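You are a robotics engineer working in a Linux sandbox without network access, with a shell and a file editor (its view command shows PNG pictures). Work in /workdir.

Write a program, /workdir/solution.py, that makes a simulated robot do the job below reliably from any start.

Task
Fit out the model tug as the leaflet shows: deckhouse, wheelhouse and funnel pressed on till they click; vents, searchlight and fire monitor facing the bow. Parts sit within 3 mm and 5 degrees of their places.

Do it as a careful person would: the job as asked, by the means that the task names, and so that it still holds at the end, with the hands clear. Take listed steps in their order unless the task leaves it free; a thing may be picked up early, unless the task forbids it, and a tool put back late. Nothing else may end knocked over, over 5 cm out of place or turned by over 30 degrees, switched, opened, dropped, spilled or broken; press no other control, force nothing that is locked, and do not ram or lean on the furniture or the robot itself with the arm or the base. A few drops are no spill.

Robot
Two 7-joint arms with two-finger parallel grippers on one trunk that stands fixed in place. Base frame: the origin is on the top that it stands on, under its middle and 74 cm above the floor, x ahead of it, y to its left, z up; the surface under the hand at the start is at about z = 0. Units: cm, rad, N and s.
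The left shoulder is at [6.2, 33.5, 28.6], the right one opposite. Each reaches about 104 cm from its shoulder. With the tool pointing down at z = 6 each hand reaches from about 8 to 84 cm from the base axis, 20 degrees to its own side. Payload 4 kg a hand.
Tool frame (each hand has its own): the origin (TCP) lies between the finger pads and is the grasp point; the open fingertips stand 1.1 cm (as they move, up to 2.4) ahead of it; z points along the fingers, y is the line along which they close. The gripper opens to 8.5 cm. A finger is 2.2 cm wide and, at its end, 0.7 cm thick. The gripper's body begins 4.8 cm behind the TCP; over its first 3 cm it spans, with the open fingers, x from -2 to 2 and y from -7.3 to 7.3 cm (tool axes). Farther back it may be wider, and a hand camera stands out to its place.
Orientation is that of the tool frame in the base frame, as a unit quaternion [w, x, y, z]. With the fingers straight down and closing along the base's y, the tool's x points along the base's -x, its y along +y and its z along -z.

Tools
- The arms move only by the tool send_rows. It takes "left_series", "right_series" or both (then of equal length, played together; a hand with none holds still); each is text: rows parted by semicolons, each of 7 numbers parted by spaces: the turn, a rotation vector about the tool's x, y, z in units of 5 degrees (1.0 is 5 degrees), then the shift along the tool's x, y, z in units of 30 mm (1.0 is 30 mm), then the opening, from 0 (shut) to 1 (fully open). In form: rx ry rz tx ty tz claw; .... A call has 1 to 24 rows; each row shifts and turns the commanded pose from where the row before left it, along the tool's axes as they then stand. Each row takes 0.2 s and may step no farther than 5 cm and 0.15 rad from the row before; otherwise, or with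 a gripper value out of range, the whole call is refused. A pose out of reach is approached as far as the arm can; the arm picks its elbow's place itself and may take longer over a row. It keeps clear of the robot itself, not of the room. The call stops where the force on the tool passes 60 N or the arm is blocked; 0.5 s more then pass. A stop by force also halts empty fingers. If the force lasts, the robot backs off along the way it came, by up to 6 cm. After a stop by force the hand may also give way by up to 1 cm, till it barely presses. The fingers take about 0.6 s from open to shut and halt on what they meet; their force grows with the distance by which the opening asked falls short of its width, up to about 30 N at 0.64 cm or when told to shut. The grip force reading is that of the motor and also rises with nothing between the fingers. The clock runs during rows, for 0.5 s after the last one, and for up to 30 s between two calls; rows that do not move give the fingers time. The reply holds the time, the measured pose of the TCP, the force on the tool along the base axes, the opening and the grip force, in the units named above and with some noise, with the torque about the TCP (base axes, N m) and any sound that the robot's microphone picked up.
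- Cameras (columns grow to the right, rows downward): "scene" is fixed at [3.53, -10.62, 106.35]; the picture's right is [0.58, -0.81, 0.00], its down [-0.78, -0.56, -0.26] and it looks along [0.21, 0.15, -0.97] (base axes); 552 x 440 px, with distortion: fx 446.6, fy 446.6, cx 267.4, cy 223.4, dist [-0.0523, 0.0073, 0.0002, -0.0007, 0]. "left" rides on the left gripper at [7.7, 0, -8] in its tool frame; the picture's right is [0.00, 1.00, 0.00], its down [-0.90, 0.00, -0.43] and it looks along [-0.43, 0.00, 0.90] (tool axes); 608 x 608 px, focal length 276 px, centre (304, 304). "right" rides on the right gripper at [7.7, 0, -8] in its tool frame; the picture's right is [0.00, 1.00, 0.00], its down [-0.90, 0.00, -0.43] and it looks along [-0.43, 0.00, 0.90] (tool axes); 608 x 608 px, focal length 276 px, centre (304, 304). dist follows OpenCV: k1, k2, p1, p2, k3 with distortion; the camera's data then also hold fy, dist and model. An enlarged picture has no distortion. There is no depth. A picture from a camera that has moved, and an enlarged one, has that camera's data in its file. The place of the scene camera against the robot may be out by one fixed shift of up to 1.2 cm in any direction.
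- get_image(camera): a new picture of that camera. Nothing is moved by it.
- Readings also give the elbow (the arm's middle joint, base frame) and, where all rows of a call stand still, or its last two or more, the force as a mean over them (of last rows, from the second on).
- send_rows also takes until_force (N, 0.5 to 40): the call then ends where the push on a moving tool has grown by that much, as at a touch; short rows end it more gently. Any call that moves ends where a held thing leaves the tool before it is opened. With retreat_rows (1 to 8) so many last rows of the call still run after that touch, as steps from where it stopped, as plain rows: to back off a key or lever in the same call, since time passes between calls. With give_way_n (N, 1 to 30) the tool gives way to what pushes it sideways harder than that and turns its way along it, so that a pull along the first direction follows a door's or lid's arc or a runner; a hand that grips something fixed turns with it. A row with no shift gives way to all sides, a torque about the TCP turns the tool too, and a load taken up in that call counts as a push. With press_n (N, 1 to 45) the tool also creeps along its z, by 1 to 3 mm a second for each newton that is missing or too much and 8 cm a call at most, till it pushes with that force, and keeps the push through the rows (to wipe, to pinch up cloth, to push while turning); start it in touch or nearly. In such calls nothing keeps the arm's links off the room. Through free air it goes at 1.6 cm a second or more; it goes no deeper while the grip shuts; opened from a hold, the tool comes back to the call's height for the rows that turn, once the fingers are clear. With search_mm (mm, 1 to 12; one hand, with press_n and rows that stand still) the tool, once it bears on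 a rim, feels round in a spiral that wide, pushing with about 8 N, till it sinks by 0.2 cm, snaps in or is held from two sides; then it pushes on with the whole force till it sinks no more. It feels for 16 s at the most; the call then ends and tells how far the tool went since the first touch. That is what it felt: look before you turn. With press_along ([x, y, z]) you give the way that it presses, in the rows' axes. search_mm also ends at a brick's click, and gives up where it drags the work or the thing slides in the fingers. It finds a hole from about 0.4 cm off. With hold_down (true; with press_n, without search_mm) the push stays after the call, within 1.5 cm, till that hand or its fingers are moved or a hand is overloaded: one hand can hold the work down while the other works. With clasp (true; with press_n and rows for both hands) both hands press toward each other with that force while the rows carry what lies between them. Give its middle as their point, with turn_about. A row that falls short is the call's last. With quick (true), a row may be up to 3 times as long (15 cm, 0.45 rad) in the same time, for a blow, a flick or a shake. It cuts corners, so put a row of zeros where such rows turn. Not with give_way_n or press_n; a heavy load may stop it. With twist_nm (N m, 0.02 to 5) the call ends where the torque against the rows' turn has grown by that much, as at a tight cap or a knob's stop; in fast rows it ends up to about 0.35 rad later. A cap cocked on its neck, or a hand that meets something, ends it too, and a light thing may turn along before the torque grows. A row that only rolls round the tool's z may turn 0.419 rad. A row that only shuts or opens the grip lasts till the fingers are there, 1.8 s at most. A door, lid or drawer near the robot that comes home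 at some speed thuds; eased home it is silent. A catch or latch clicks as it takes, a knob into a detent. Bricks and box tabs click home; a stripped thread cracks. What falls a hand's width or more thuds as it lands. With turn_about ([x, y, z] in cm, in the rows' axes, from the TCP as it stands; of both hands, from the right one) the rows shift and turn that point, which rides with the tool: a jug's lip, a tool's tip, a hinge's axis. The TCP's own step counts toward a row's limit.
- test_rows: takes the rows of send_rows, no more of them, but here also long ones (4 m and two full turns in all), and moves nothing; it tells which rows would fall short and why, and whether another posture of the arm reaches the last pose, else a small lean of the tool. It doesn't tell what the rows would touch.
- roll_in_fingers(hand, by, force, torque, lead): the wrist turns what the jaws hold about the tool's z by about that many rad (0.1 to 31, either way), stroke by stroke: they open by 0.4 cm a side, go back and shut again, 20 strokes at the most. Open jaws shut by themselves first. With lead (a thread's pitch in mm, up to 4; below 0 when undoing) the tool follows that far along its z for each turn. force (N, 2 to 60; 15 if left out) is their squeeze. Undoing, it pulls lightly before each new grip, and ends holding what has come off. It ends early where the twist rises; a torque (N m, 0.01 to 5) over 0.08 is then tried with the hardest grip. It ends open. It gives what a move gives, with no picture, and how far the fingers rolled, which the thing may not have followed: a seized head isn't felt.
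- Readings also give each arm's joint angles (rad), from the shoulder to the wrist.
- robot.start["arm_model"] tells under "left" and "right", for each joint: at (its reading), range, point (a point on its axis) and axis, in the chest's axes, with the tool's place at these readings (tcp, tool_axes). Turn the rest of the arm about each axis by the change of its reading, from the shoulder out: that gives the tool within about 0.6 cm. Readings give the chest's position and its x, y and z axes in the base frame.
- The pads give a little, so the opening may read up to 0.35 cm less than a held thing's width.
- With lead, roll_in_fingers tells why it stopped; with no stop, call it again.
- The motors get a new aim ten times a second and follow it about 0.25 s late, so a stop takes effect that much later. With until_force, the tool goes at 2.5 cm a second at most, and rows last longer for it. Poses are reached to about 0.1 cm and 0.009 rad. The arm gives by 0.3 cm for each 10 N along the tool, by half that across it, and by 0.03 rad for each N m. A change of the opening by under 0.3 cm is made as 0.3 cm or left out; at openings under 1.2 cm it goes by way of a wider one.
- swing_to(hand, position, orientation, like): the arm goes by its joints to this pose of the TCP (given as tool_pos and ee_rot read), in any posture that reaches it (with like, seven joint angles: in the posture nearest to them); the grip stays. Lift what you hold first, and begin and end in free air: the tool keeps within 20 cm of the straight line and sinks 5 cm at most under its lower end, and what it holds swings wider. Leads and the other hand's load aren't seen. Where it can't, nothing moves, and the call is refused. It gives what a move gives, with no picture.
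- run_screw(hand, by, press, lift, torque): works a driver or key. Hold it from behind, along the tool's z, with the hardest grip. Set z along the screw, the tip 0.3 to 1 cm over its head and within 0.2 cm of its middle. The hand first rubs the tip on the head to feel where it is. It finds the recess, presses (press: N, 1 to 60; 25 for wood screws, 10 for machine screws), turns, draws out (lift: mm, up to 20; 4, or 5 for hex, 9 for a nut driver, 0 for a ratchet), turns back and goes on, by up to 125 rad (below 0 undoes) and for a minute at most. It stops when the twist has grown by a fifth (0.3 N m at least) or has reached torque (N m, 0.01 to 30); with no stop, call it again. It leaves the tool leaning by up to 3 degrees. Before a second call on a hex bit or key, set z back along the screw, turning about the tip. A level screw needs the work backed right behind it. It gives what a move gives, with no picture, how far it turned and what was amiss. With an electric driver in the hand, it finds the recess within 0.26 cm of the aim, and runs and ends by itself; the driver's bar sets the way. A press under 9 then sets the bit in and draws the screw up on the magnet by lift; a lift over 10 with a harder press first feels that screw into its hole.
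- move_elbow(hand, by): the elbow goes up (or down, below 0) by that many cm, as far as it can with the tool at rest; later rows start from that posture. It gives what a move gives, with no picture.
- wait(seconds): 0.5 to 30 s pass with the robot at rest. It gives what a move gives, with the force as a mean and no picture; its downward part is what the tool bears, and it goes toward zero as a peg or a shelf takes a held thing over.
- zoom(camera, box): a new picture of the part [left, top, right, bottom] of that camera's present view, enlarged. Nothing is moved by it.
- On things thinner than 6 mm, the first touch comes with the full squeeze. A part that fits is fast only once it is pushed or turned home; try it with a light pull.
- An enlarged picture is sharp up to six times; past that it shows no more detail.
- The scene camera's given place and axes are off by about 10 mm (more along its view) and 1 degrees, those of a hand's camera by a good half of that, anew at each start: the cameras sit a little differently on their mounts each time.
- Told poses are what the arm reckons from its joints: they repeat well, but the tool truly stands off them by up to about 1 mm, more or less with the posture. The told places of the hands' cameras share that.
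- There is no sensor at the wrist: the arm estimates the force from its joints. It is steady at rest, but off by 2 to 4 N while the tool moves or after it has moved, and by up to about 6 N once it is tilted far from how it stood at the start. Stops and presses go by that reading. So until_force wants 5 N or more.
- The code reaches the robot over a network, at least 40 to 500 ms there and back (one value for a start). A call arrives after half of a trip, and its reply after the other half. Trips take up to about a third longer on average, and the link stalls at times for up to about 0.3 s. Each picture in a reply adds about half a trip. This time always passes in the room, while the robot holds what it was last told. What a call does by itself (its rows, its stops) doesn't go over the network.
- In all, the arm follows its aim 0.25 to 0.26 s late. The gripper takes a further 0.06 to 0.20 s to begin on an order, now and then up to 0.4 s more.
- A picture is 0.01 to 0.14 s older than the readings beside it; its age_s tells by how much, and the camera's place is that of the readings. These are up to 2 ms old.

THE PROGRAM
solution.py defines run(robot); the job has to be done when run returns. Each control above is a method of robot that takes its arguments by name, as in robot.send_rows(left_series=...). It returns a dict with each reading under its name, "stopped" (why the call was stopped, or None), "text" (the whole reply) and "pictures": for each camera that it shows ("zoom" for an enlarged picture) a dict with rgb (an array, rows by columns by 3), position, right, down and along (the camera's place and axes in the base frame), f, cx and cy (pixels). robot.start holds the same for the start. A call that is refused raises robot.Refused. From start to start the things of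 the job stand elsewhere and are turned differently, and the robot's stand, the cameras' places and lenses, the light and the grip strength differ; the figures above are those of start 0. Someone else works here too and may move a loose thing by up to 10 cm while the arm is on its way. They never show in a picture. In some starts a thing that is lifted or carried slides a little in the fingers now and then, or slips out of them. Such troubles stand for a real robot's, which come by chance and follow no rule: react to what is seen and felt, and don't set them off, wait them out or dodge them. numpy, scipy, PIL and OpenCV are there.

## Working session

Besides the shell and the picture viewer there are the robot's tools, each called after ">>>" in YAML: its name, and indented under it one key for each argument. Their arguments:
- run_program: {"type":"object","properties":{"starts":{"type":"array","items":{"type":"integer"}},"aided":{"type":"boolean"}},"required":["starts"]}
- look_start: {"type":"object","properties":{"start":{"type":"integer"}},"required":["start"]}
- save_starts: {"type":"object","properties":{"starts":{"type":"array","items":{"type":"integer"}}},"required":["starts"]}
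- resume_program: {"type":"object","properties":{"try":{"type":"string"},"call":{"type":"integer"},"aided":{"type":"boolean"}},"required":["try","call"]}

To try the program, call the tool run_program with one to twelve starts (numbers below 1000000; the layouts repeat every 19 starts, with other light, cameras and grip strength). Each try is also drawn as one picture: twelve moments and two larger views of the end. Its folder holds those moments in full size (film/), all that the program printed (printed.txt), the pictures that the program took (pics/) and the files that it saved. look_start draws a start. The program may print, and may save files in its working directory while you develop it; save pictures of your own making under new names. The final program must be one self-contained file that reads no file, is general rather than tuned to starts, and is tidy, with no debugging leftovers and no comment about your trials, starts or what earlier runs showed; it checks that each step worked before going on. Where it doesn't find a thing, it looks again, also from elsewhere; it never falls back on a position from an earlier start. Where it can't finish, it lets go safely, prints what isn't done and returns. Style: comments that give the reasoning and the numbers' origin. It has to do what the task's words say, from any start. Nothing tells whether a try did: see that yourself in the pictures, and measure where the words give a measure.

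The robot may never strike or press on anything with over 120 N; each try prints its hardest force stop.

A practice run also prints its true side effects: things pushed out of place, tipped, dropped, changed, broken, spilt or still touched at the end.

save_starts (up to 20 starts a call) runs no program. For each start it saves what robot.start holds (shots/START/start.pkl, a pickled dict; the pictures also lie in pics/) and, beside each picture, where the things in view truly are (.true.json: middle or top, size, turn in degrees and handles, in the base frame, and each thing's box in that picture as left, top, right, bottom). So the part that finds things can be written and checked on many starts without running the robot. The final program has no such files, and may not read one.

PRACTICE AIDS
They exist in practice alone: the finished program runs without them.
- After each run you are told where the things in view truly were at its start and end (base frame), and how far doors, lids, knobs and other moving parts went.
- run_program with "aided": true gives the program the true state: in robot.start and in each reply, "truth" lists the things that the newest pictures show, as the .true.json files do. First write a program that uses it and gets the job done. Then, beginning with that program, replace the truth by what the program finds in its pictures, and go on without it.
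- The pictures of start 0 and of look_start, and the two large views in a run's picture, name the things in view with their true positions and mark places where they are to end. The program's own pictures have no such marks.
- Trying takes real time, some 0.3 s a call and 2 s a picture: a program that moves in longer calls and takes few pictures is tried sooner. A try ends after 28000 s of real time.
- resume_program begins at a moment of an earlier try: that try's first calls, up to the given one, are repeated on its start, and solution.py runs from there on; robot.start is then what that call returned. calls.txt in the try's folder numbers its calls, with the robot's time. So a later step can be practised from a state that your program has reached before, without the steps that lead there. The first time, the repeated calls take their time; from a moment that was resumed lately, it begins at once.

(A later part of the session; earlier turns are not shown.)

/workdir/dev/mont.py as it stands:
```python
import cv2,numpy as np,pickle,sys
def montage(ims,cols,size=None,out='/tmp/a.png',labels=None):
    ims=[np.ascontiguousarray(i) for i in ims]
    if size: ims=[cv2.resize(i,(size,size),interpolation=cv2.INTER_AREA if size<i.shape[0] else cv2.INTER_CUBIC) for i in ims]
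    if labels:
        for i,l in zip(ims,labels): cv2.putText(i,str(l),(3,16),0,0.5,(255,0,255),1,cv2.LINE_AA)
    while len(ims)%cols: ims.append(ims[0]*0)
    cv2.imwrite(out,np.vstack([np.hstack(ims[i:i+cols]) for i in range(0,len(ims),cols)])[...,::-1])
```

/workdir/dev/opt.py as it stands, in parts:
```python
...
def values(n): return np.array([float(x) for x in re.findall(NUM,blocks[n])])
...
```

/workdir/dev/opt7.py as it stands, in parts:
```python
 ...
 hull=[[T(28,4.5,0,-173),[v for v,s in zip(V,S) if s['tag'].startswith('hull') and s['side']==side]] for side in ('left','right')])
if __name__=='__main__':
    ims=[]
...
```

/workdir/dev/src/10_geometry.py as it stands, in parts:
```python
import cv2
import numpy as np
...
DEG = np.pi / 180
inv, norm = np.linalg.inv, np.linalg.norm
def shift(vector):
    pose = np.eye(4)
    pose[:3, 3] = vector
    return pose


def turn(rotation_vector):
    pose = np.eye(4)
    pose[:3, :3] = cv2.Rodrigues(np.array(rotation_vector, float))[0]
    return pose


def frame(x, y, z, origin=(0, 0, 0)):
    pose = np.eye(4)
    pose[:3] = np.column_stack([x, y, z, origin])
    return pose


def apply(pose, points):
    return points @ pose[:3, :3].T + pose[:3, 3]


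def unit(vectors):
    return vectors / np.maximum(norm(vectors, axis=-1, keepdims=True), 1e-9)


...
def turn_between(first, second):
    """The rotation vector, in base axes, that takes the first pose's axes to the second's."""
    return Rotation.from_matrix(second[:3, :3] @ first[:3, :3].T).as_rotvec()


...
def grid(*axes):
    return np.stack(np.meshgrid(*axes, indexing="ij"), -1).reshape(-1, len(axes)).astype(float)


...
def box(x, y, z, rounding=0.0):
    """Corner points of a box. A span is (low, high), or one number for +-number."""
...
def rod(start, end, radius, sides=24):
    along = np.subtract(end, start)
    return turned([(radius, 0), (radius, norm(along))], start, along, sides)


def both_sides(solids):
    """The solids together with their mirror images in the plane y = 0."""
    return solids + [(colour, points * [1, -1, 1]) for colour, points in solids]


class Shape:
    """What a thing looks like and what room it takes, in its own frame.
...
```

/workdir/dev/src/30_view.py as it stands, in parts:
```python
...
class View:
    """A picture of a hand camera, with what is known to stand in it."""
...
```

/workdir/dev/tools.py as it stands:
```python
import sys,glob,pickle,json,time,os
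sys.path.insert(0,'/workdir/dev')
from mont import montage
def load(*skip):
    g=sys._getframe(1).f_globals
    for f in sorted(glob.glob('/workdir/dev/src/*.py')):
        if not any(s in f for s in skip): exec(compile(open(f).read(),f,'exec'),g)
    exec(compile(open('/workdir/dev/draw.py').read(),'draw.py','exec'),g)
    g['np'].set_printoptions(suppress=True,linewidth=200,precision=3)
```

View /tmp/a.png

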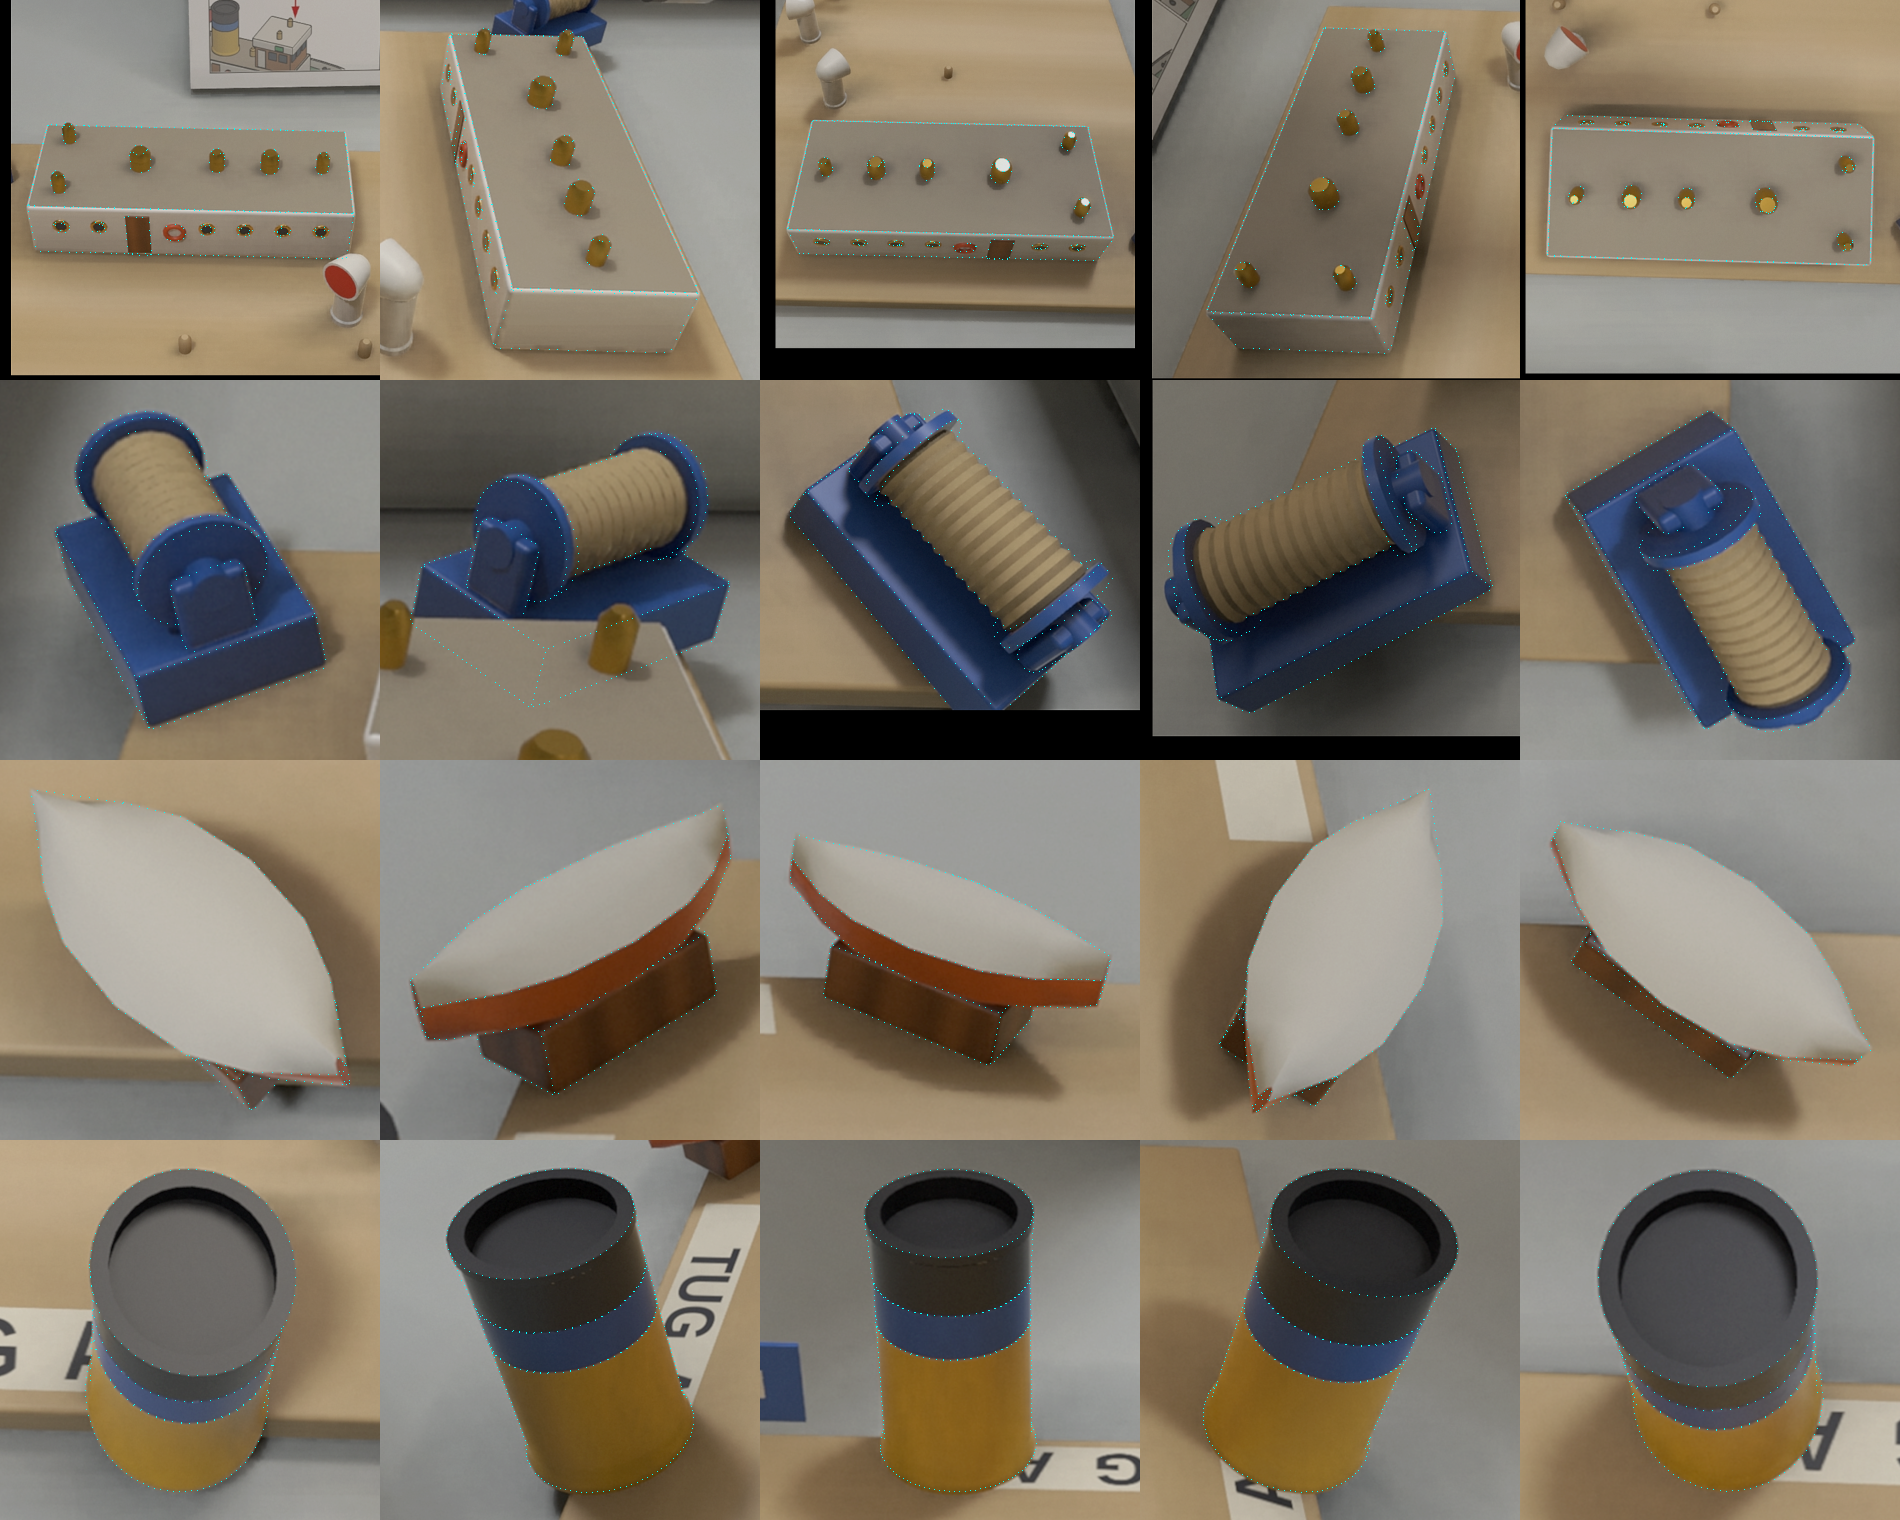

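```bash
cd /workdir/dev; cat > src/25_robot.py <<'E'
# ---------------------------------------------------------------- the robot's own shape

# The hand camera in the tool frame, as the robot's description gives it.
MOUNT = frame(Y, unit(np.array([-0.902, 0, -0.431])), unit(np.array([-0.431, 0, 0.902])), (7.7, 0, -8))
DOWN = frame(-X, Y, -Z)
FULLY_OPEN = 8.5


def fingertip(opening):
    """How far the fingertips stand ahead of the TCP: they swing on 5.7 cm links, from 2.4 to 1.1 cm."""
    return np.sqrt(5.7 ** 2 - (opening / 2 - 0.63) ** 2) - 3.3


def gripper(opening):
    return _gripper(round(float(opening), 1))


@lru_cache(None)
def _gripper(opening):
    """The hand in the tool frame, from its description and as the other hand's camera shows it."""
    y, z = opening / 2, fingertip(opening)
    swing = opening / FULLY_OPEN
    knuckle = box(1.45, (y, y + 3.2), (z - 5.9, z - 4.3))
    elbow = box(1.6, (4.0, 6.2 + 1.1 * swing), (-7.3 - 2.1 * swing, -6.0 - 2.1 * swing))
    finger = [box(1.1, (y, y + 0.7), (z - 3.8, z)), box(0.8, (y + 0.6, y + 1.32), (z - 4.4, z - 0.6)),
              np.vstack([knuckle, box(1.4, (y, y + 1.4), (z - 4.3, z - 3.7))]), np.vstack([knuckle, elbow]),
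              np.vstack([box(2.0, (y, y + 1.4), (z - 6, z - 5.5)), box(2.0, (0.6, 2.0), (-8.5, -7.5))])]
    body = [np.vstack([box(1.5, 1.8, (-5, -4.8)), box(2.0, 4.4, (-11, -7.5))]), rod((0, 0, -9.8), (0, 0, -26), 4.3, 12),
            box((-6.0, -3.0), 2.1, (-12.5, -8.0)), box((3.5, 9.4), 4.8, (-17.5, -13.2)),
            apply(MOUNT, box(1.6, 1.6, (-3.2, -0.2)))]
    return Shape(both_sides([(None, points) for points in finger]) + [(None, points) for points in body], 0.5)


def trunk():
    """The post between the arms and the arms' feet, in the base frame."""
    solids = [rod((-2, 0, 0), (-2, 0, 7), 5.3, 12), box((-12, 6.4), 2.9, (6.5, 11.2)), rod((-2, 0, 10), (-8, 0, 60), 2.3, 12),
              rod((6, 33, 0), (6, 33, 34), 5.5, 12), rod((6, -33, 0), (6, -33, 34), 5.5, 12)]
    return Shape([(None, points) for points in solids], 0.5)
E
cat > src/50_arm.py <<'E'
# ---------------------------------------------------------------- arms

class Setback(Exception):
    """A step did not work."""


def wrapped(angles):
    return (angles + np.pi) % (2 * np.pi) - np.pi


def between(first, second, share):
    pose = turn(share * turn_between(first, second)) @ first
    pose[:3, 3] = first[:3, 3] + share * (second[:3, 3] - first[:3, 3])
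    return pose


def steps_along(poses, length, swing):
    """The poses after the first, with more between them so that no step is longer or turns more than given."""
    steps = []
    for first, second in zip(poses, poses[1:]):
        count = max(norm(second[:3, 3] - first[:3, 3]) / length, norm(turn_between(first, second)) / swing, 1)
        steps += [between(first, second, share) for share in np.linspace(0, 1, int(np.ceil(count)) + 1)[1:]]
    return steps


def stitched(tiles):
    """One picture from overlapping enlargements of one view. Each has its own exposure."""
    centres = np.array([(tile["cx"], tile["cy"]) for tile in tiles])
    corners = centres.max(0) - centres
    side = len(tiles[0]["rgb"])
    size = tuple(int(n) + side for n in corners.max(0))
    ramp = np.minimum(np.arange(1, side + 1), np.arange(side, 0, -1)).astype(np.float32)
    total, weights = np.zeros((size[1], size[0], 3), np.float32), np.full((size[1], size[0], 1), 1e-9, np.float32)
    for tile, corner in zip(tiles, corners):
        move = np.column_stack([np.eye(2), corner])
        rgb = cv2.warpAffine(np.asarray(tile["rgb"], np.float32), move, size, borderMode=cv2.BORDER_REPLICATE)
        weight = cv2.warpAffine(np.outer(ramp, ramp), move, size)[..., None]
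        shared = (np.minimum(weight, weights) > 1)[..., 0]
        if shared.any():
            rgb *= (total[shared] / weights[shared]).sum(0) / (rgb[shared].sum(0) + 1)
        total += rgb * weight
        weights += weight
    return dict(tiles[0], rgb=total / weights, cx=centres[:, 0].max(), cy=centres[:, 1].max())


class Arm:
    UPPER_ARM, FOREARM, HAND = 42.1, 31.4, 31.0  # between the joints of the robot's arm model

    def __init__(self, robot, side):
        self.robot, self.side = robot, side
        self.sign = 1 if side == "left" else -1
        joints = np.array(robot.start["arm_model"][side]["point"]) + robot.start["chest position"]
        self.shoulder = np.append(joints[0, :2], joints[1, 2])
        self.lens = robot.start["pictures"][side]
        self.mount_error = np.eye(4)
        self.bias = np.zeros(3)  # by which the told place of the camera disagrees with that of the tool
        self.read(robot.start)
        self.aim, self.opening = self.pose, min(self.width, FULLY_OPEN)

    def read(self, reply):
        self.reply = reply
        self.pose = shift(reply[self.side + "_tool_pos"] + self.bias)
        self.pose[:3, :3] = Rotation.from_quat(np.roll(reply[self.side + "_ee_rot"], -1)).as_matrix()
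        self.width = reply[self.side + "_grip_width"]
        self.force = np.array(reply[self.side + "_ft_force"])
        self.joints = np.array(reply[self.side + "_joint angles"])

    def wrist(self, pose):
        return pose[:3, 3] - self.HAND * pose[:3, 2] - self.shoulder

    def posture(self, pose):
        """The joint angles for a pose, with the elbow straight above the line from shoulder to wrist."""
        x, y, z = self.wrist(pose)
        upper, fore = self.UPPER_ARM, self.FOREARM
        elbow = np.arccos(np.clip((x * x + y * y + z * z - upper ** 2 - fore ** 2) / (2 * upper * fore), -1, 1))
        lean = np.arctan2(np.hypot(x, y), z) - np.arctan2(fore * np.sin(elbow), upper + fore * np.cos(elbow))
        heading = np.arctan2(y, x)
        hand = turn(-Y * (lean + elbow)) @ turn(-Z * heading) @ pose
        way = np.arctan2(hand[1, 2], hand[0, 2])
        twist = wrapped(2 * way) / 2  # the wrist bends to both sides
        bend = np.arccos(np.clip(hand[2, 2], -1, 1)) * np.cos(way - twist)
        roll = np.arctan2(hand[0, 1] - hand[1, 0], -hand[0, 0] - hand[1, 1])
        return np.array([-heading, lean, 0, elbow, twist, bend, roll - twist]) * ([self.sign, 1] * 4)[:7]

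    def series(self, poses):
        """The rows, as the robot takes them, that lead from the commanded pose through these poses."""
        rows = []
        for before, pose in zip([self.aim] + poses, poses):
            step = inv(before) @ pose
            row = [*turn_between(np.eye(4), step) / (5 * DEG), *step[:3, 3] / 3, self.opening / FULLY_OPEN]
            rows.append(" ".join(f"{number:.5f}" for number in row))
        return {self.side + "_series": "; ".join(rows)}

    def reaches(self, poses):
        return "fall short" not in self.robot.test_rows(**self.series(poses))["text"]

    def go(self, poses, speed=20.0, rest=0, **feeling):
        """Go straight from pose to pose (cm/s) and rest for some rows. Tells whether nothing stopped that."""
        steps = steps_along([self.aim] + poses, 0.2 * speed, min(0.14, 0.012 * speed))
        steps += ([self.aim] + steps)[-1:] * rest
        for first in range(0, len(steps), 24):
            self.read(self.robot.send_rows(**self.series(steps[first:first + 24]), **feeling))
            if self.reply["stopped"] or "press_n" in feeling:
                self.aim = self.pose
                return False
            self.aim = steps[first:first + 24][-1]
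        return True

    def swing(self, pose):
        """Go by the joints, into the posture with the elbow up, where it is clear of the room."""
        quaternion = np.roll(Rotation.from_matrix(pose[:3, :3]).as_quat(), 1)
        self.read(self.robot.swing_to(hand=self.side, position=(pose[:3, 3] - self.bias).tolist(),
                                      orientation=quaternion.tolist(), like=self.posture(pose).clip(-3, 3).tolist()))
        self.aim = self.pose

    def look(self, points, detail=0.0):
        """A view of the region round some points: one enlargement, or several for a detail in pixels per cm."""
        seen = apply(inv(self.pose @ MOUNT @ self.mount_error), points)
        full = len(self.lens["rgb"])
        pixels = np.clip(full / 2 + self.lens["f"] * seen[:, :2] / np.maximum(seen[:, 2:], 1), 0, full)
        low, high = pixels.min(0), pixels.max(0)
        side = min((high - low).max() + 1, full * self.lens["f"] / max(seen[:, 2].mean() * detail, 1))
        side = int(np.clip(side, full / 6 + 1, full))  # sharp up to six times
        counts = np.ceil(np.maximum(high - low - side, 0) / (0.92 * side)).astype(int) + 1
        slack = np.maximum(side - (high - low), 0) / 2
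        corners = grid(*map(np.linspace, low - slack, high + slack - side, counts)).clip(0, full - side).astype(int)
        tiles = [self.robot.zoom(camera=self.side, box=[left, top, left + side, top + side])["pictures"]["zoom"]
                 for left, top in corners.tolist()]
        view = View(stitched(tiles), self.mount_error)
        view.hand = (gripper(self.width), view.told @ inv(MOUNT))
        return view
E
sed -i 's/^import cv2$/from functools import lru_cache\n\nimport cv2/' src/10_geometry.py
cat > mk.py <<'E'
import sys,glob,re
def models():
    return open('/workdir/dev/models_head.txt').read()+'\n\n'+open('/workdir/dev/models.txt').read().replace('~','').strip()+'\n'
if __name__=='__main__':
    open('/workdir/dev/src/20_models.py','w').write(models())
    parts=[open(f).read().strip() for f in sorted(glob.glob('/workdir/dev/src/*.py'))+sys.argv[1:]]
    open('/workdir/solution.py','w').write('\n\n\n'.join(parts)+'\n')
E
cat > models_head.txt <<'E'
# ---------------------------------------------------------------- the kit and what stands round it
# The measures were taken from enlarged pictures. Each part's frame has its origin in the middle of
# its underside, and x to the bow once the part is fitted.

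COLOUR_NAMES = "white grey black brown orange red yellow brass green blue rope deck teak wood".split()
DECK = 6.2  # the deck's height over the table
E
cat > x_survey.py <<'E'
import pickle,time
def pack(v,**k):
    s=255/max(255,np.percentile(v.rgb,99.95))
    return dict(rgb=np.clip(v.rgb*s+.5,0,255).astype('u1'),f=v.f,cx=v.centre[0]+.5,cy=v.centre[1]+.5,position=v.told[:3,3],right=v.told[:3,0],down=v.told[:3,1],along=v.told[:3,2],**k)
def run(robot):
    np.set_printoptions(suppress=True,linewidth=200,precision=2); t0=time.time()
    arms=[Arm(robot,s) for s in ('left','right')]; S=[]; truth={t['name']+str(t['centre']):t for t in robot.start.get('truth',[])}
    def station(a,x,y,az,z=36): return shift([x,y*a.sign,z])@turn(Z*a.sign*(az+180)*DEG)@DOWN@shift([-7.7,0,0])
    def travel(a,T):
        q0,q1=a.posture(a.aim),a.posture(T); d=-a.sign*((q1-q0)[[0,4,6]].sum())
        yaw=turn_between(a.aim,T)[2]; yaw+=2*np.pi*round((d-yaw)/2/np.pi)
        P=[]
        for s in (1/3,2/3):
            M=turn(Z*yaw*s)@a.aim; M[:3,3]=between(a.aim,T,s)[:3,3]; P.append(M)
        if a.reaches(P+[T]): ok=a.go(P+[T],rest=2)
        else: a.swing(T); ok='swing'
        if ok is not True: print(ok,a.reply['stopped'],a.joints,a.posture(T))
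    for a in arms:
        a.opening=FULLY_OPEN; a.go([shift([0,0,38-a.aim[2,3]])@a.aim])
    for a in arms[::-1]:
        a.swing(station(a,46,40,0,38))
    for a in arms:
        for x,y,az in ((32,37,90),(40,22,0),(32,14,-90),(22,22,-170)):
            travel(a,station(a,x,y,az))
            v=a.look(box((8,55),sorted((-18*a.sign,52*a.sign)),(0,0)),18)
            S.append(pack(v,side=a.side,tag='survey',w=a.width,pose=a.pose,q=a.joints))
            r=robot.get_image(camera=a.side); S.append(dict(r['pictures'][a.side],side=a.side,tag='wide',w=a.width))
            truth.update({t['name']+str(t['centre']):t for t in r.get('truth',[])})
        travel(a,station(a,46,40,0,38))
    pickle.dump(dict(S=S,truth=list(truth.values())),open('survey.pkl','wb'))
    print([s['rgb'].shape[:2] for s in S[::2]],arms[1].reply['time_s'],time.time()-t0)
E
python3 mk.py x_survey.py
```

```text
(no output)
```

>>> run_program:
  starts: [0,5]
  aided: true

```text
start 0: the program ran to its end; ended at 72 s after 86 calls; force stops 0; side effects: none; picture: runs/006_start0/film.png
truly, at the start (base frame, cm): tug hull on its plinth middle [22.8, 0.5, 3.8], turned 6.0 degrees; wheelhouse roof middle [36.4, -39.3, 1.8], turned 180.0 degrees; brass searchlight middle [18.3, -19.1, 1.2], turned 98.0 degrees; red fire monitor middle [37.8, -20.0, 2.2], turned 83.0 degrees; yellow mast middle [31.9, -19.3, 5.0], turned 76.0 degrees; cowl vent middle [28.5, 36.7, 2.5], turned -46.0 degrees; cowl vent middle [18.9, 31.2, 2.5], turned -27.0 degrees; green anchor windlass middle [15.8, -24.0, 0.9], turned 14.0 degrees; blue towing winch middle [33.2, 12.4, 1.2], turned -101.0 degrees; orange lifeboat middle [39.6, 15.7, 1.5], turned 13.0 degrees; flagstaff middle [23.6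, 21.1, 3.6], turned -90.0 degrees; white deckhouse middle [37.7, 27.9, 2.5], turned 77.0 degrees; brown wheelhouse middle [26.3, -36.3, 2.4], turned -136.0 degrees; yellow funnel middle [22.1, 25.6, 3.2], turned -102.0 degrees; tug leaflet middle [57.4, -6.0, 13.3], turned -92.0 degrees; wheelhouse board middle [29.8, -30.0, 0.8], turned -90.0 degrees
truly, at the end (base frame, cm): tug hull on its plinth middle [22.8, 0.5, 3.8], turned 6.0 degrees; wheelhouse roof middle [36.4, -39.3, 1.8], turned 180.0 degrees; brass searchlight middle [18.3, -19.1, 1.2], turned 98.0 degrees; red fire monitor middle [37.8, -20.0, 2.2], turned 83.0 degrees; yellow mast middle [31.9, -19.3, 5.0], turned 76.0 degrees; cowl vent middle [28.5, 36.7, 2.5], turned -46.0 degrees; cowl vent middle [18.9, 31.2, 2.5], turned -27.0 degrees; green anchor windlass middle [15.8, -24.0, 0.9], turned 14.0 degrees; blue towing winch middle [33.2, 12.4, 1.2], turned -101.0 degrees; orange lifeboat middle [39.6, 15.7, 1.5], turned 13.0 degrees; flagstaff middle [23.6, 21.1, 3.6], turned -90.0 degrees; white deckhouse middle [37.7, 27.9, 2.5], turned 77.0 degrees; brown wheelhouse middle [26.3, -36.3, 2.4], turned -136.0 degrees; yellow funnel middle [22.1, 25.6, 3.2], turned -102.0 degrees; blue t-shirt middle [30.9, 55.1, 3.9], its own corners (two of the hem, then the upper outer ends) [[22.8, 55.6, 0.6], [30.4, 57.4, 0.5], [32.5, 45.3, 0.5], [24.8, 62.4, 0.7]], the middle of its top edge [40.1, 49.9, 0.6], 17% lying open; wash basket middle [40.8, 54.1, 4.3], turned -90.0 degrees
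False stopped in row 9 (right hand): the arm was blocked (hand on something outside); the commanded pose is now the measured one [-0.32  0.16 -0.32  1.6   0.01  1.56  0.19] [ 0.14 -0.12 -0.    1.8  -0.    1.46 -1.71]
[(1285, 1241), (920, 1574), (1022, 1339), (1073, 1562), (975, 1410), (913, 1575), (1024, 1326), (1076, 1556)] 72.0 95.40761995315552

start 5: the program ran to its end; ended at 73 s after 89 calls; force stops 1, the hardest at 60 N; side effects: none; picture: runs/006_start5/film.png
truly, at the start (base frame, cm): tug hull on its plinth middle [29.9, 1.2, 3.8], turned -9.0 degrees; wheelhouse roof middle [46.2, -40.0, 1.6], turned 94.0 degrees; brass searchlight middle [45.0, -29.8, 2.1], turned 58.0 degrees; red fire monitor middle [30.7, -33.9, 2.2], turned -20.0 degrees; yellow mast middle [38.4, -46.9, 0.5], turned -41.0 degrees; cowl vent middle [21.6, 17.7, 0.6], turned -175.0 degrees; cowl vent middle [40.7, 36.5, 2.5], turned -44.0 degrees; green anchor windlass middle [27.4, -26.1, 1.9], turned 13.0 degrees; blue towing winch middle [30.1, 34.7, 2.3], turned 73.0 degrees; orange lifeboat middle [36.1, 25.0, 2.0], turned 12.0 degrees; flagstaff middle [28.6, 21.1, 3.6], turned -90.0 degrees; white deckhouse middle [41.8, 17.2, 2.5], turned -91.0 degrees; brown wheelhouse middle [43.3, -24.5, 2.4], turned -19.0 degrees; yellow funnel middle [48.8, 35.9, 1.3], turned -80.0 degrees; tug leaflet middle [59.7, 7.6, 13.3], turned -95.0 degrees; deckhouse board middle [34.8, 27.0, 0.8], turned -90.0 degrees
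truly, at the end (base frame, cm): tug hull on its plinth middle [29.9, 1.2, 3.8], turned -9.0 degrees; wheelhouse roof middle [46.2, -40.0, 1.6], turned 94.0 degrees; brass searchlight middle [45.0, -29.8, 2.1], turned 58.0 degrees; red fire monitor middle [30.7, -33.9, 2.2], turned -20.0 degrees; yellow mast middle [38.4, -46.9, 0.5], turned -41.0 degrees; cowl vent middle [21.6, 17.7, 0.6], turned -175.0 degrees; cowl vent middle [40.7, 36.5, 2.5], turned -44.0 degrees; green anchor windlass middle [27.4, -26.1, 1.9], turned 13.0 degrees; blue towing winch middle [30.1, 34.7, 2.3], turned 73.0 degrees; orange lifeboat middle [36.1, 25.0, 2.0], turned 12.0 degrees; flagstaff middle [28.6, 21.1, 3.6], turned -90.0 degrees; white deckhouse middle [41.8, 17.2, 2.5], turned -91.0 degrees; brown wheelhouse middle [43.3, -24.5, 2.4], turned -19.0 degrees; yellow funnel middle [48.8, 35.9, 1.3], turned -80.0 degrees; blue t-shirt middle [35.9, 55.1, 3.9], its own corners (two of the hem, then the upper outer ends) [[27.8, 55.6, 0.6], [35.4, 57.4, 0.5], [37.5, 45.3, 0.5], [29.8, 62.4, 0.7]], the middle of its top edge [45.1, 49.9, 0.6], 17% lying open; wheelhouse board middle [34.5, -29.8, 0.8], turned -91.0 degrees
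[(1279, 1238), (917, 1579), (1012, 1349), (1073, 1551), (1282, 1238), (912, 1565), (1015, 1341), (1073, 1568)] 73.3 96.93500590324402
```

```bash
cd /workdir/runs; grep -v 'zoom\|get_image' 006_start0/calls.txt | cut -c1-220; echo; grep -v 'zoom\|get_image' 006_start5/calls.txt | cut -c1-220; ls 006_start0/film
```

```text
1 1.0 s send_rows
2 2.1 s send_rows
3 7.1 s swing_to
4 10.1 s swing_to
5 10.2 s test_rows
6 15.7 s send_rows
7 17.9 s send_rows
18 21.4 s test_rows
19 24.8 s send_rows
27 27.0 s test_rows
28 30.4 s send_rows
36 32.6 s test_rows
37 36.1 s send_rows
45 38.4 s test_rows
46 43.8 s send_rows
47 44.9 s send_rows
48 45.0 s test_rows
49 47.4 s send_rows
57 49.5 s test_rows
58 51.8 s send_rows
66 54.0 s test_rows
67 57.4 s send_rows
75 59.6 s test_rows
76 63.0 s send_rows
84 65.4 s test_rows
85 70.9 s send_rows
86 72.0 s send_rows

1 1.2 s send_rows
2 2.4 s send_rows
3 5.3 s swing_to
4 12.4 s swing_to
5 12.5 s test_rows
6 15.9 s send_rows
17 18.6 s test_rows
18 22.0 s send_rows
26 23.8 s test_rows
27 27.2 s send_rows
35 29.0 s test_rows
36 32.5 s send_rows
44 34.4 s test_rows
45 39.8 s send_rows
46 40.8 s send_rows
47 40.9 s test_rows
48 46.4 s send_rows
49 48.6 s send_rows
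60 51.2 s test_rows
61 54.6 s send_rows
69 56.5 s test_rows
70 59.9 s send_rows
78 61.5 s test_rows
79 65.0 s send_rows
87 66.9 s test_rows
88 72.3 s send_rows
89 73.3 s send_rows
00_0s.png
01_7s.png
02_16s.png
03_21s.png
04_26s.png
05_31s.png
06_44s.png
07_49s.png
08_57s.png
09_63s.png
10_71s.png
11_72s.png
```

View /workdir/runs/006_start0/film.png

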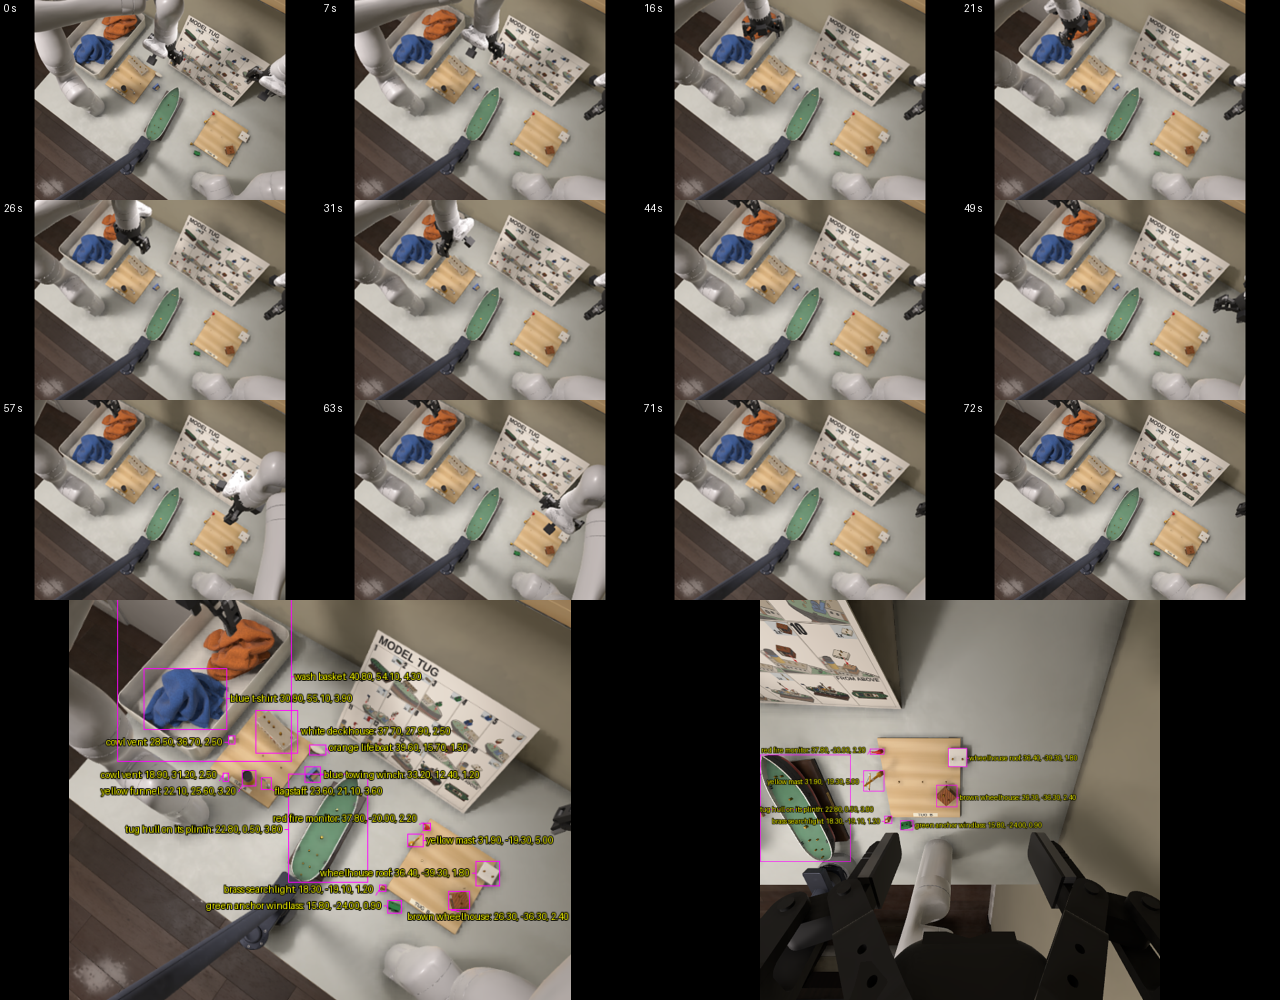

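```bash
cd /workdir/dev; python3 - <<'E'
from tools import *
load()
ims=[]
for k in (0,5):
    D=pickle.load(open(f'../runs/006_start{k}/survey.pkl','rb'))
    for s in D['S'][::2]: print(s['side'],s['pose'][:3,3],s['pose'][:3,0],s['q'])
    ims+=[s['rgb'] for s in D['S'][1::2]]
    print([t for t in D['truth'] if 'basket' in t['name'] or 'leaflet' in t['name']], {t['name'] for t in D['truth']})
montage(ims,4,440)
E
```

```text
left [32.08 29.33 35.97] [ 0.008  1.    -0.004] [ 0.014 -0.117 -0.099  1.796 -0.016  1.459 -1.674]
left [32.35 22.03 36.02] [ 1.    -0.006 -0.002] [ 0.218 -0.059 -0.157  1.744 -0.01   1.457 -0.37 ]
left [32.11 21.79 35.99] [-0.007 -1.     0.003] [ 0.288 -0.063 -0.099  1.751 -0.01   1.456  1.19 ]
left [29.65 23.36 35.98] [-0.986 -0.167  0.004] [ 0.379 -0.136  0.005  1.813 -0.007  1.466  2.602]
right [ 37.73 -33.51  34.08] [ 0.969  0.195 -0.154] [-0.321  0.157 -0.323  1.602  0.014  1.557  0.19 ]
right [ 32.34 -22.04  35.99] [ 1.     0.    -0.008] [-0.119 -0.054 -0.463  1.735 -0.033  1.461 -0.34 ]
right [ 32.08 -21.63  36.04] [-0.003  1.     0.006] [-0.019 -0.058 -0.386  1.738 -0.03   1.463  1.211]
right [ 29.65 -23.39  35.97] [-0.985  0.171  0.006] [ 0.086 -0.133 -0.244  1.805 -0.035  1.47   2.646]
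[{'name': 'tug leaflet', 'centre': [57.4, -6.0, 13.3], 'size': [42.0, 19.3, 26.5], 'yaw': -92.0, 'tilt': 0, 'foot_top_z': [0.0, 26.5]}] {'deckhouse board', 'brown wheelhouse', 'orange lifeboat', 'blue towing winch', 'flagstaff', 'cowl vent', 'green anchor windlass', 'tug hull on its plinth', 'tug leaflet', 'red fire monitor', 'blue t-shirt', 'brass searchlight', 'yellow funnel', 'wheelhouse roof', 'white deckhouse', 'yellow mast', 'wheelhouse board'}
left [32.01 29.31 35.98] [-0.001  1.    -0.001] [-0.267 -0.112 -0.347  1.785 -0.038  1.47  -1.646]
left [32.33 22.   36.01] [ 1.     0.002 -0.004] [-0.037 -0.056 -0.391  1.738 -0.026  1.459 -0.353]
left [32.03 21.69 35.98] [ 0.006 -1.    -0.004] [ 0.056 -0.061 -0.325  1.744 -0.017  1.457  1.187]
left [29.58 23.4  36.02] [-0.984 -0.179 -0.   ] [ 0.157 -0.134 -0.19   1.806 -0.023  1.468  2.618]
right [ 32.06 -29.26  35.95] [ 0.003 -1.    -0.001] [-0.155 -0.117 -0.248  1.794 -0.031  1.459 -1.656]
right [ 32.38 -21.93  35.95] [1. 0. 0.] [ 0.07  -0.056 -0.302  1.74  -0.014  1.456 -0.368]
right [ 32.07 -21.69  35.91] [0. 1. 0.] [ 0.148 -0.061 -0.236  1.749 -0.014  1.454  1.189]
right [ 29.64 -23.36  35.92] [-0.985  0.171  0.   ] [ 0.244 -0.136 -0.112  1.815 -0.019  1.461  2.616]
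[{'name': 'tug leaflet', 'centre': [59.7, 7.6, 13.3], 'size': [42.0, 19.3, 26.5], 'yaw': -95.0, 'tilt': 0, 'foot_top_z': [0.0, 26.5]}] {'deckhouse board', 'brown wheelhouse', 'orange lifeboat', 'blue towing winch', 'flagstaff', 'cowl vent', 'green anchor windlass', 'tug hull on its plinth', 'tug leaflet', 'red fire monitor', 'blue t-shirt', 'brass searchlight', 'yellow funnel', 'wheelhouse roof', 'white deckhouse', 'yellow mast', 'wheelhouse board'}
```

View /tmp/a.png

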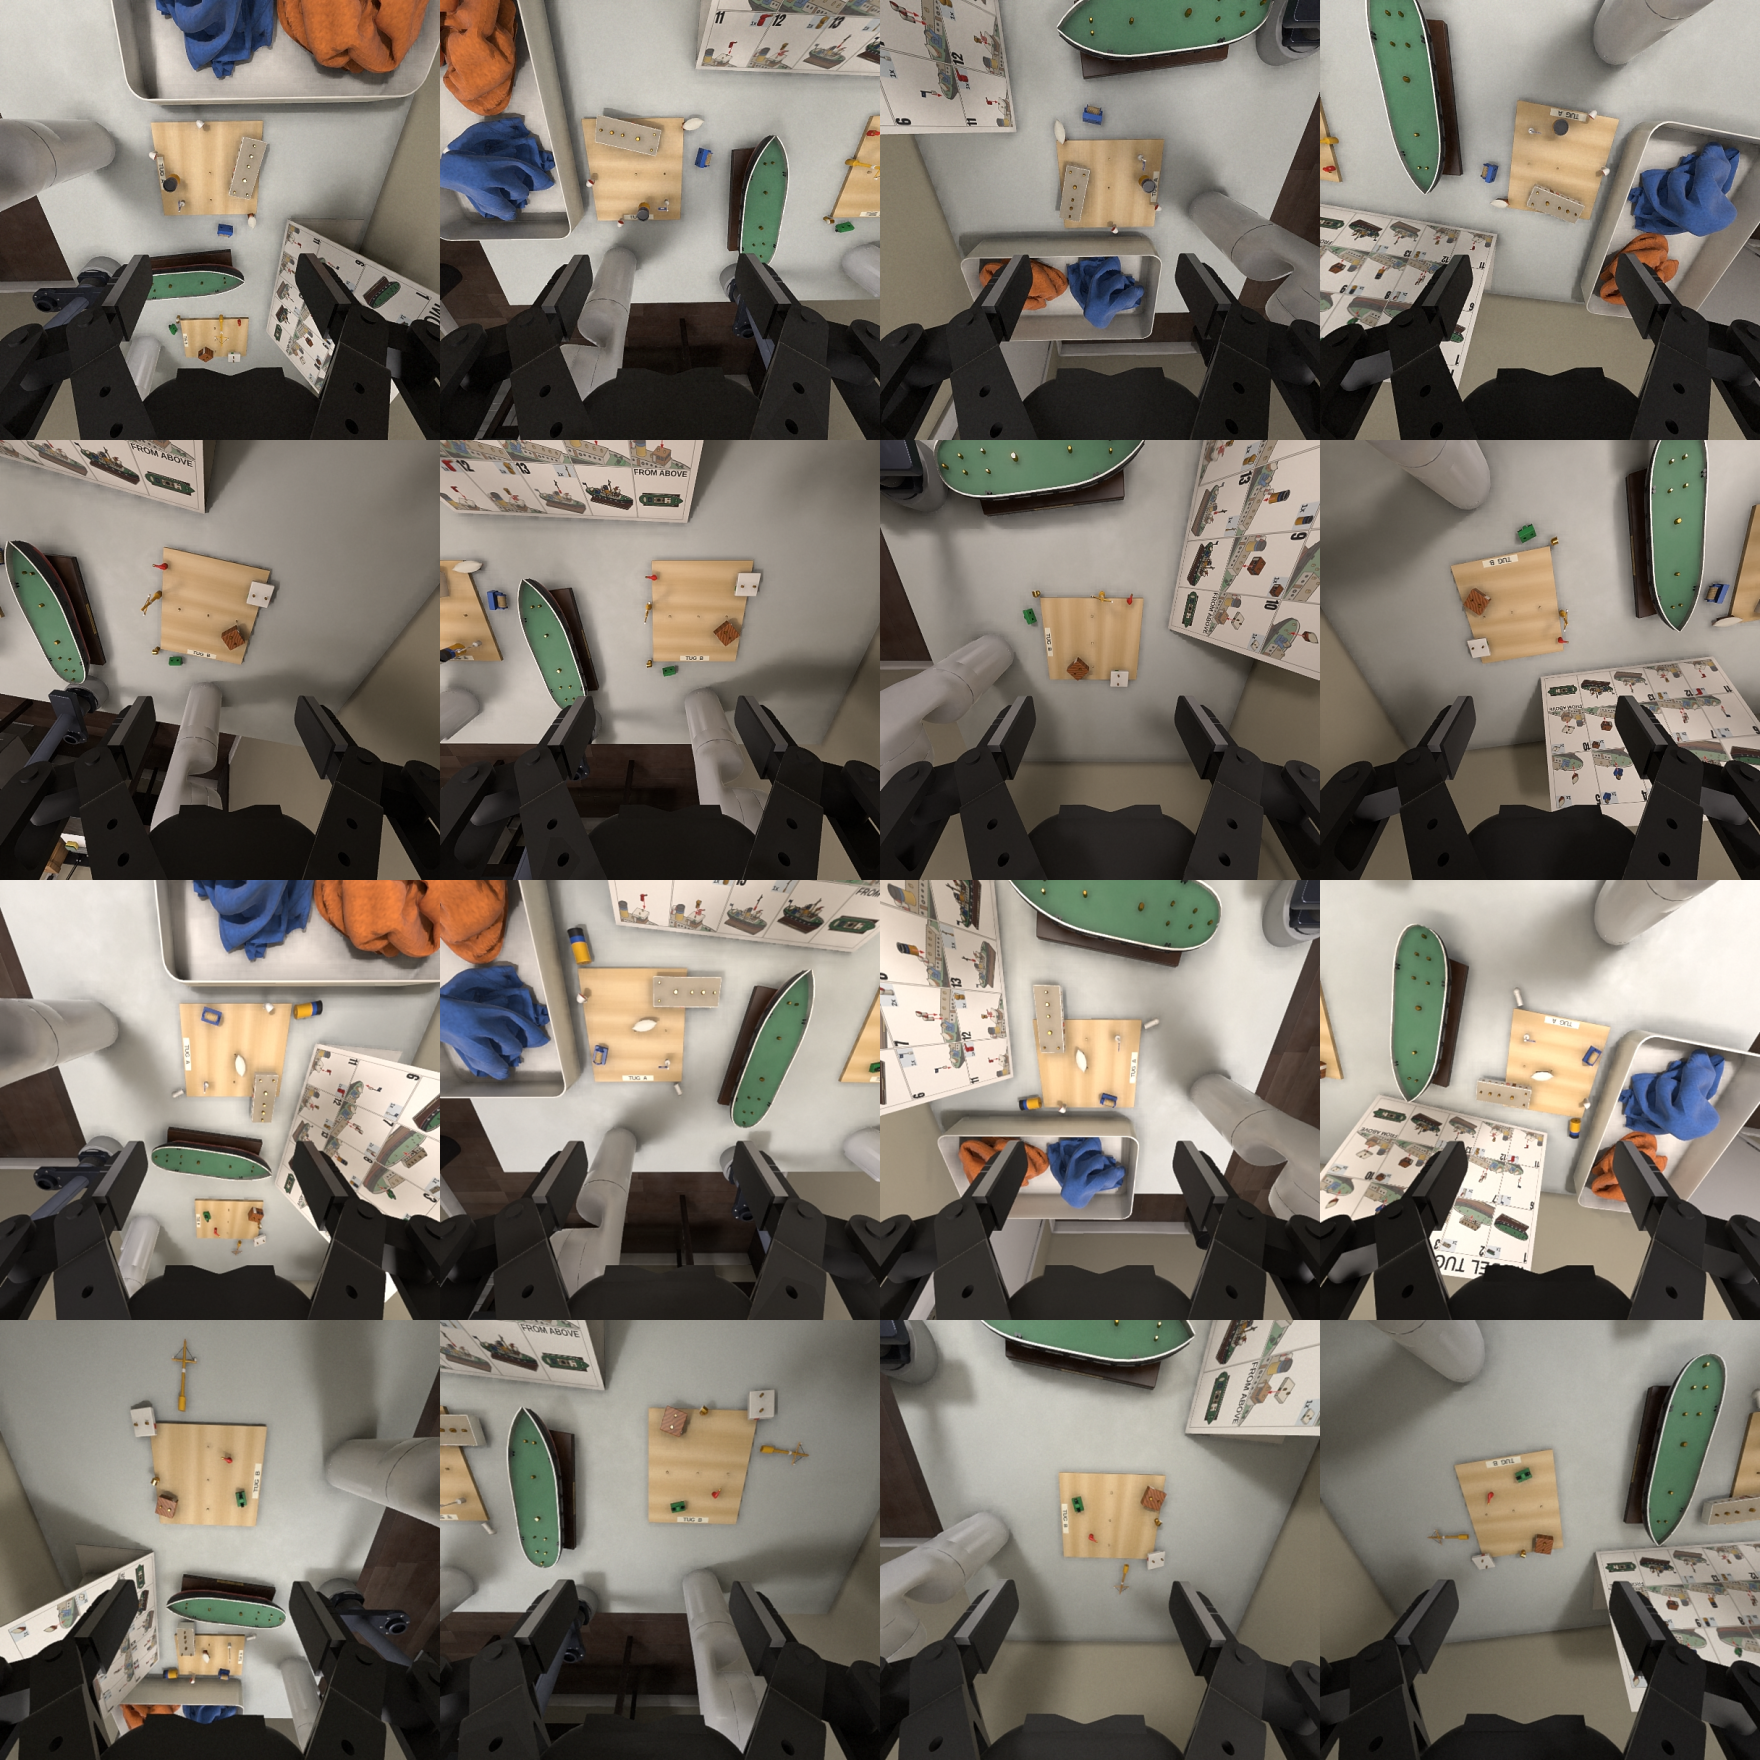

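```bash
cd /workdir/dev; cat > x_room.py <<'E'
import pickle,time
def run(robot):
    np.set_printoptions(suppress=True,linewidth=200,precision=2); t0=time.time()
    a,b=[Arm(robot,s) for s in ('left','right')]; S=[]
    b.go([shift([34,-25,30])@DOWN,shift([34,-25,18])@DOWN])
    a.go([shift([36,20,36])@DOWN])
    for p,az,tilt in (((36,5,36),-90,70),((48,5,45),-80,70),((45,15,42),-10,70),((45,30,42),0,70),((35,35,42),60,60)):
        T=shift(p)@turn(Z*az*DEG)@turn(-Y*tilt*DEG)@DOWN
        try: a.swing(T)
        except robot.Refused as e: print(e); continue
        print(a.reply['stopped'],a.joints)
        r=robot.get_image(camera=a.side); S.append(dict(r['pictures'][a.side],side=a.side,tag='wide',w=a.width,truth=r.get('truth')))
    pickle.dump(dict(S=S),open('room.pkl','wb'))
E
python3 mk.py x_room.py
```

```text
(no output)
```

>>> run_program:
  starts: [0]
  aided: true

```text
start 0: the program ran to its end; ended at 40 s after 12 calls; force stops 0; side effects: none; picture: runs/007_start0/film.png
truly, at the start (base frame, cm): tug hull on its plinth middle [22.8, 0.5, 3.8], turned 6.0 degrees; wheelhouse roof middle [36.4, -39.3, 1.8], turned 180.0 degrees; brass searchlight middle [18.3, -19.1, 1.2], turned 98.0 degrees; red fire monitor middle [37.8, -20.0, 2.2], turned 83.0 degrees; yellow mast middle [31.9, -19.3, 5.0], turned 76.0 degrees; cowl vent middle [28.5, 36.7, 2.5], turned -46.0 degrees; cowl vent middle [18.9, 31.2, 2.5], turned -27.0 degrees; green anchor windlass middle [15.8, -24.0, 0.9], turned 14.0 degrees; blue towing winch middle [33.2, 12.4, 1.2], turned -101.0 degrees; orange lifeboat middle [39.6, 15.7, 1.5], turned 13.0 degrees; flagstaff middle [23.6, 21.1, 3.6], turned -90.0 degrees; white deckhouse middle [37.7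, 27.9, 2.5], turned 77.0 degrees; brown wheelhouse middle [26.3, -36.3, 2.4], turned -136.0 degrees; yellow funnel middle [22.1, 25.6, 3.2], turned -102.0 degrees; tug leaflet middle [57.4, -6.0, 13.3], turned -92.0 degrees; wheelhouse board middle [29.8, -30.0, 0.8], turned -90.0 degrees
truly, at the end (base frame, cm): tug hull on its plinth middle [22.8, 0.5, 3.8], turned 6.0 degrees; wheelhouse roof middle [36.4, -39.3, 1.8], turned 180.0 degrees; brass searchlight middle [18.3, -19.1, 1.2], turned 98.0 degrees; red fire monitor middle [37.8, -20.0, 2.2], turned 83.0 degrees; yellow mast middle [31.9, -19.3, 5.0], turned 76.0 degrees; cowl vent middle [28.5, 36.7, 2.5], turned -46.0 degrees; cowl vent middle [18.9, 31.2, 2.5], turned -27.0 degrees; green anchor windlass middle [15.8, -24.0, 0.9], turned 14.0 degrees; blue towing winch middle [33.2, 12.4, 1.2], turned -101.0 degrees; orange lifeboat middle [39.6, 15.7, 1.5], turned 13.0 degrees; flagstaff middle [23.6, 21.1, 3.6], turned -90.0 degrees; white deckhouse middle [37.7, 27.9, 2.5], turned 77.0 degrees; brown wheelhouse middle [26.3, -36.3, 2.4], turned -136.0 degrees; yellow funnel middle [22.1, 25.6, 3.2], turned -102.0 degrees; wheelhouse board middle [29.8, -30.0, 0.8], turned -90.0 degrees; tug leaflet middle [57.4, -6.0, 13.3], turned -92.0 degrees
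None [-0.03  0.21  0.01  2.19 -1.3   1.35 -0.76]
None [ 0.    0.21  0.02  1.82 -1.31  1.29 -1.17]
None [-0.49 -0.48 -0.84  2.35  0.2  -0.08  2.57]
None [-0.2  -0.45 -0.24  2.47  0.22 -0.12  2.82]
None [ 0.83 -0.05 -0.09  2.05  0.93  1.67  1.  ]
```

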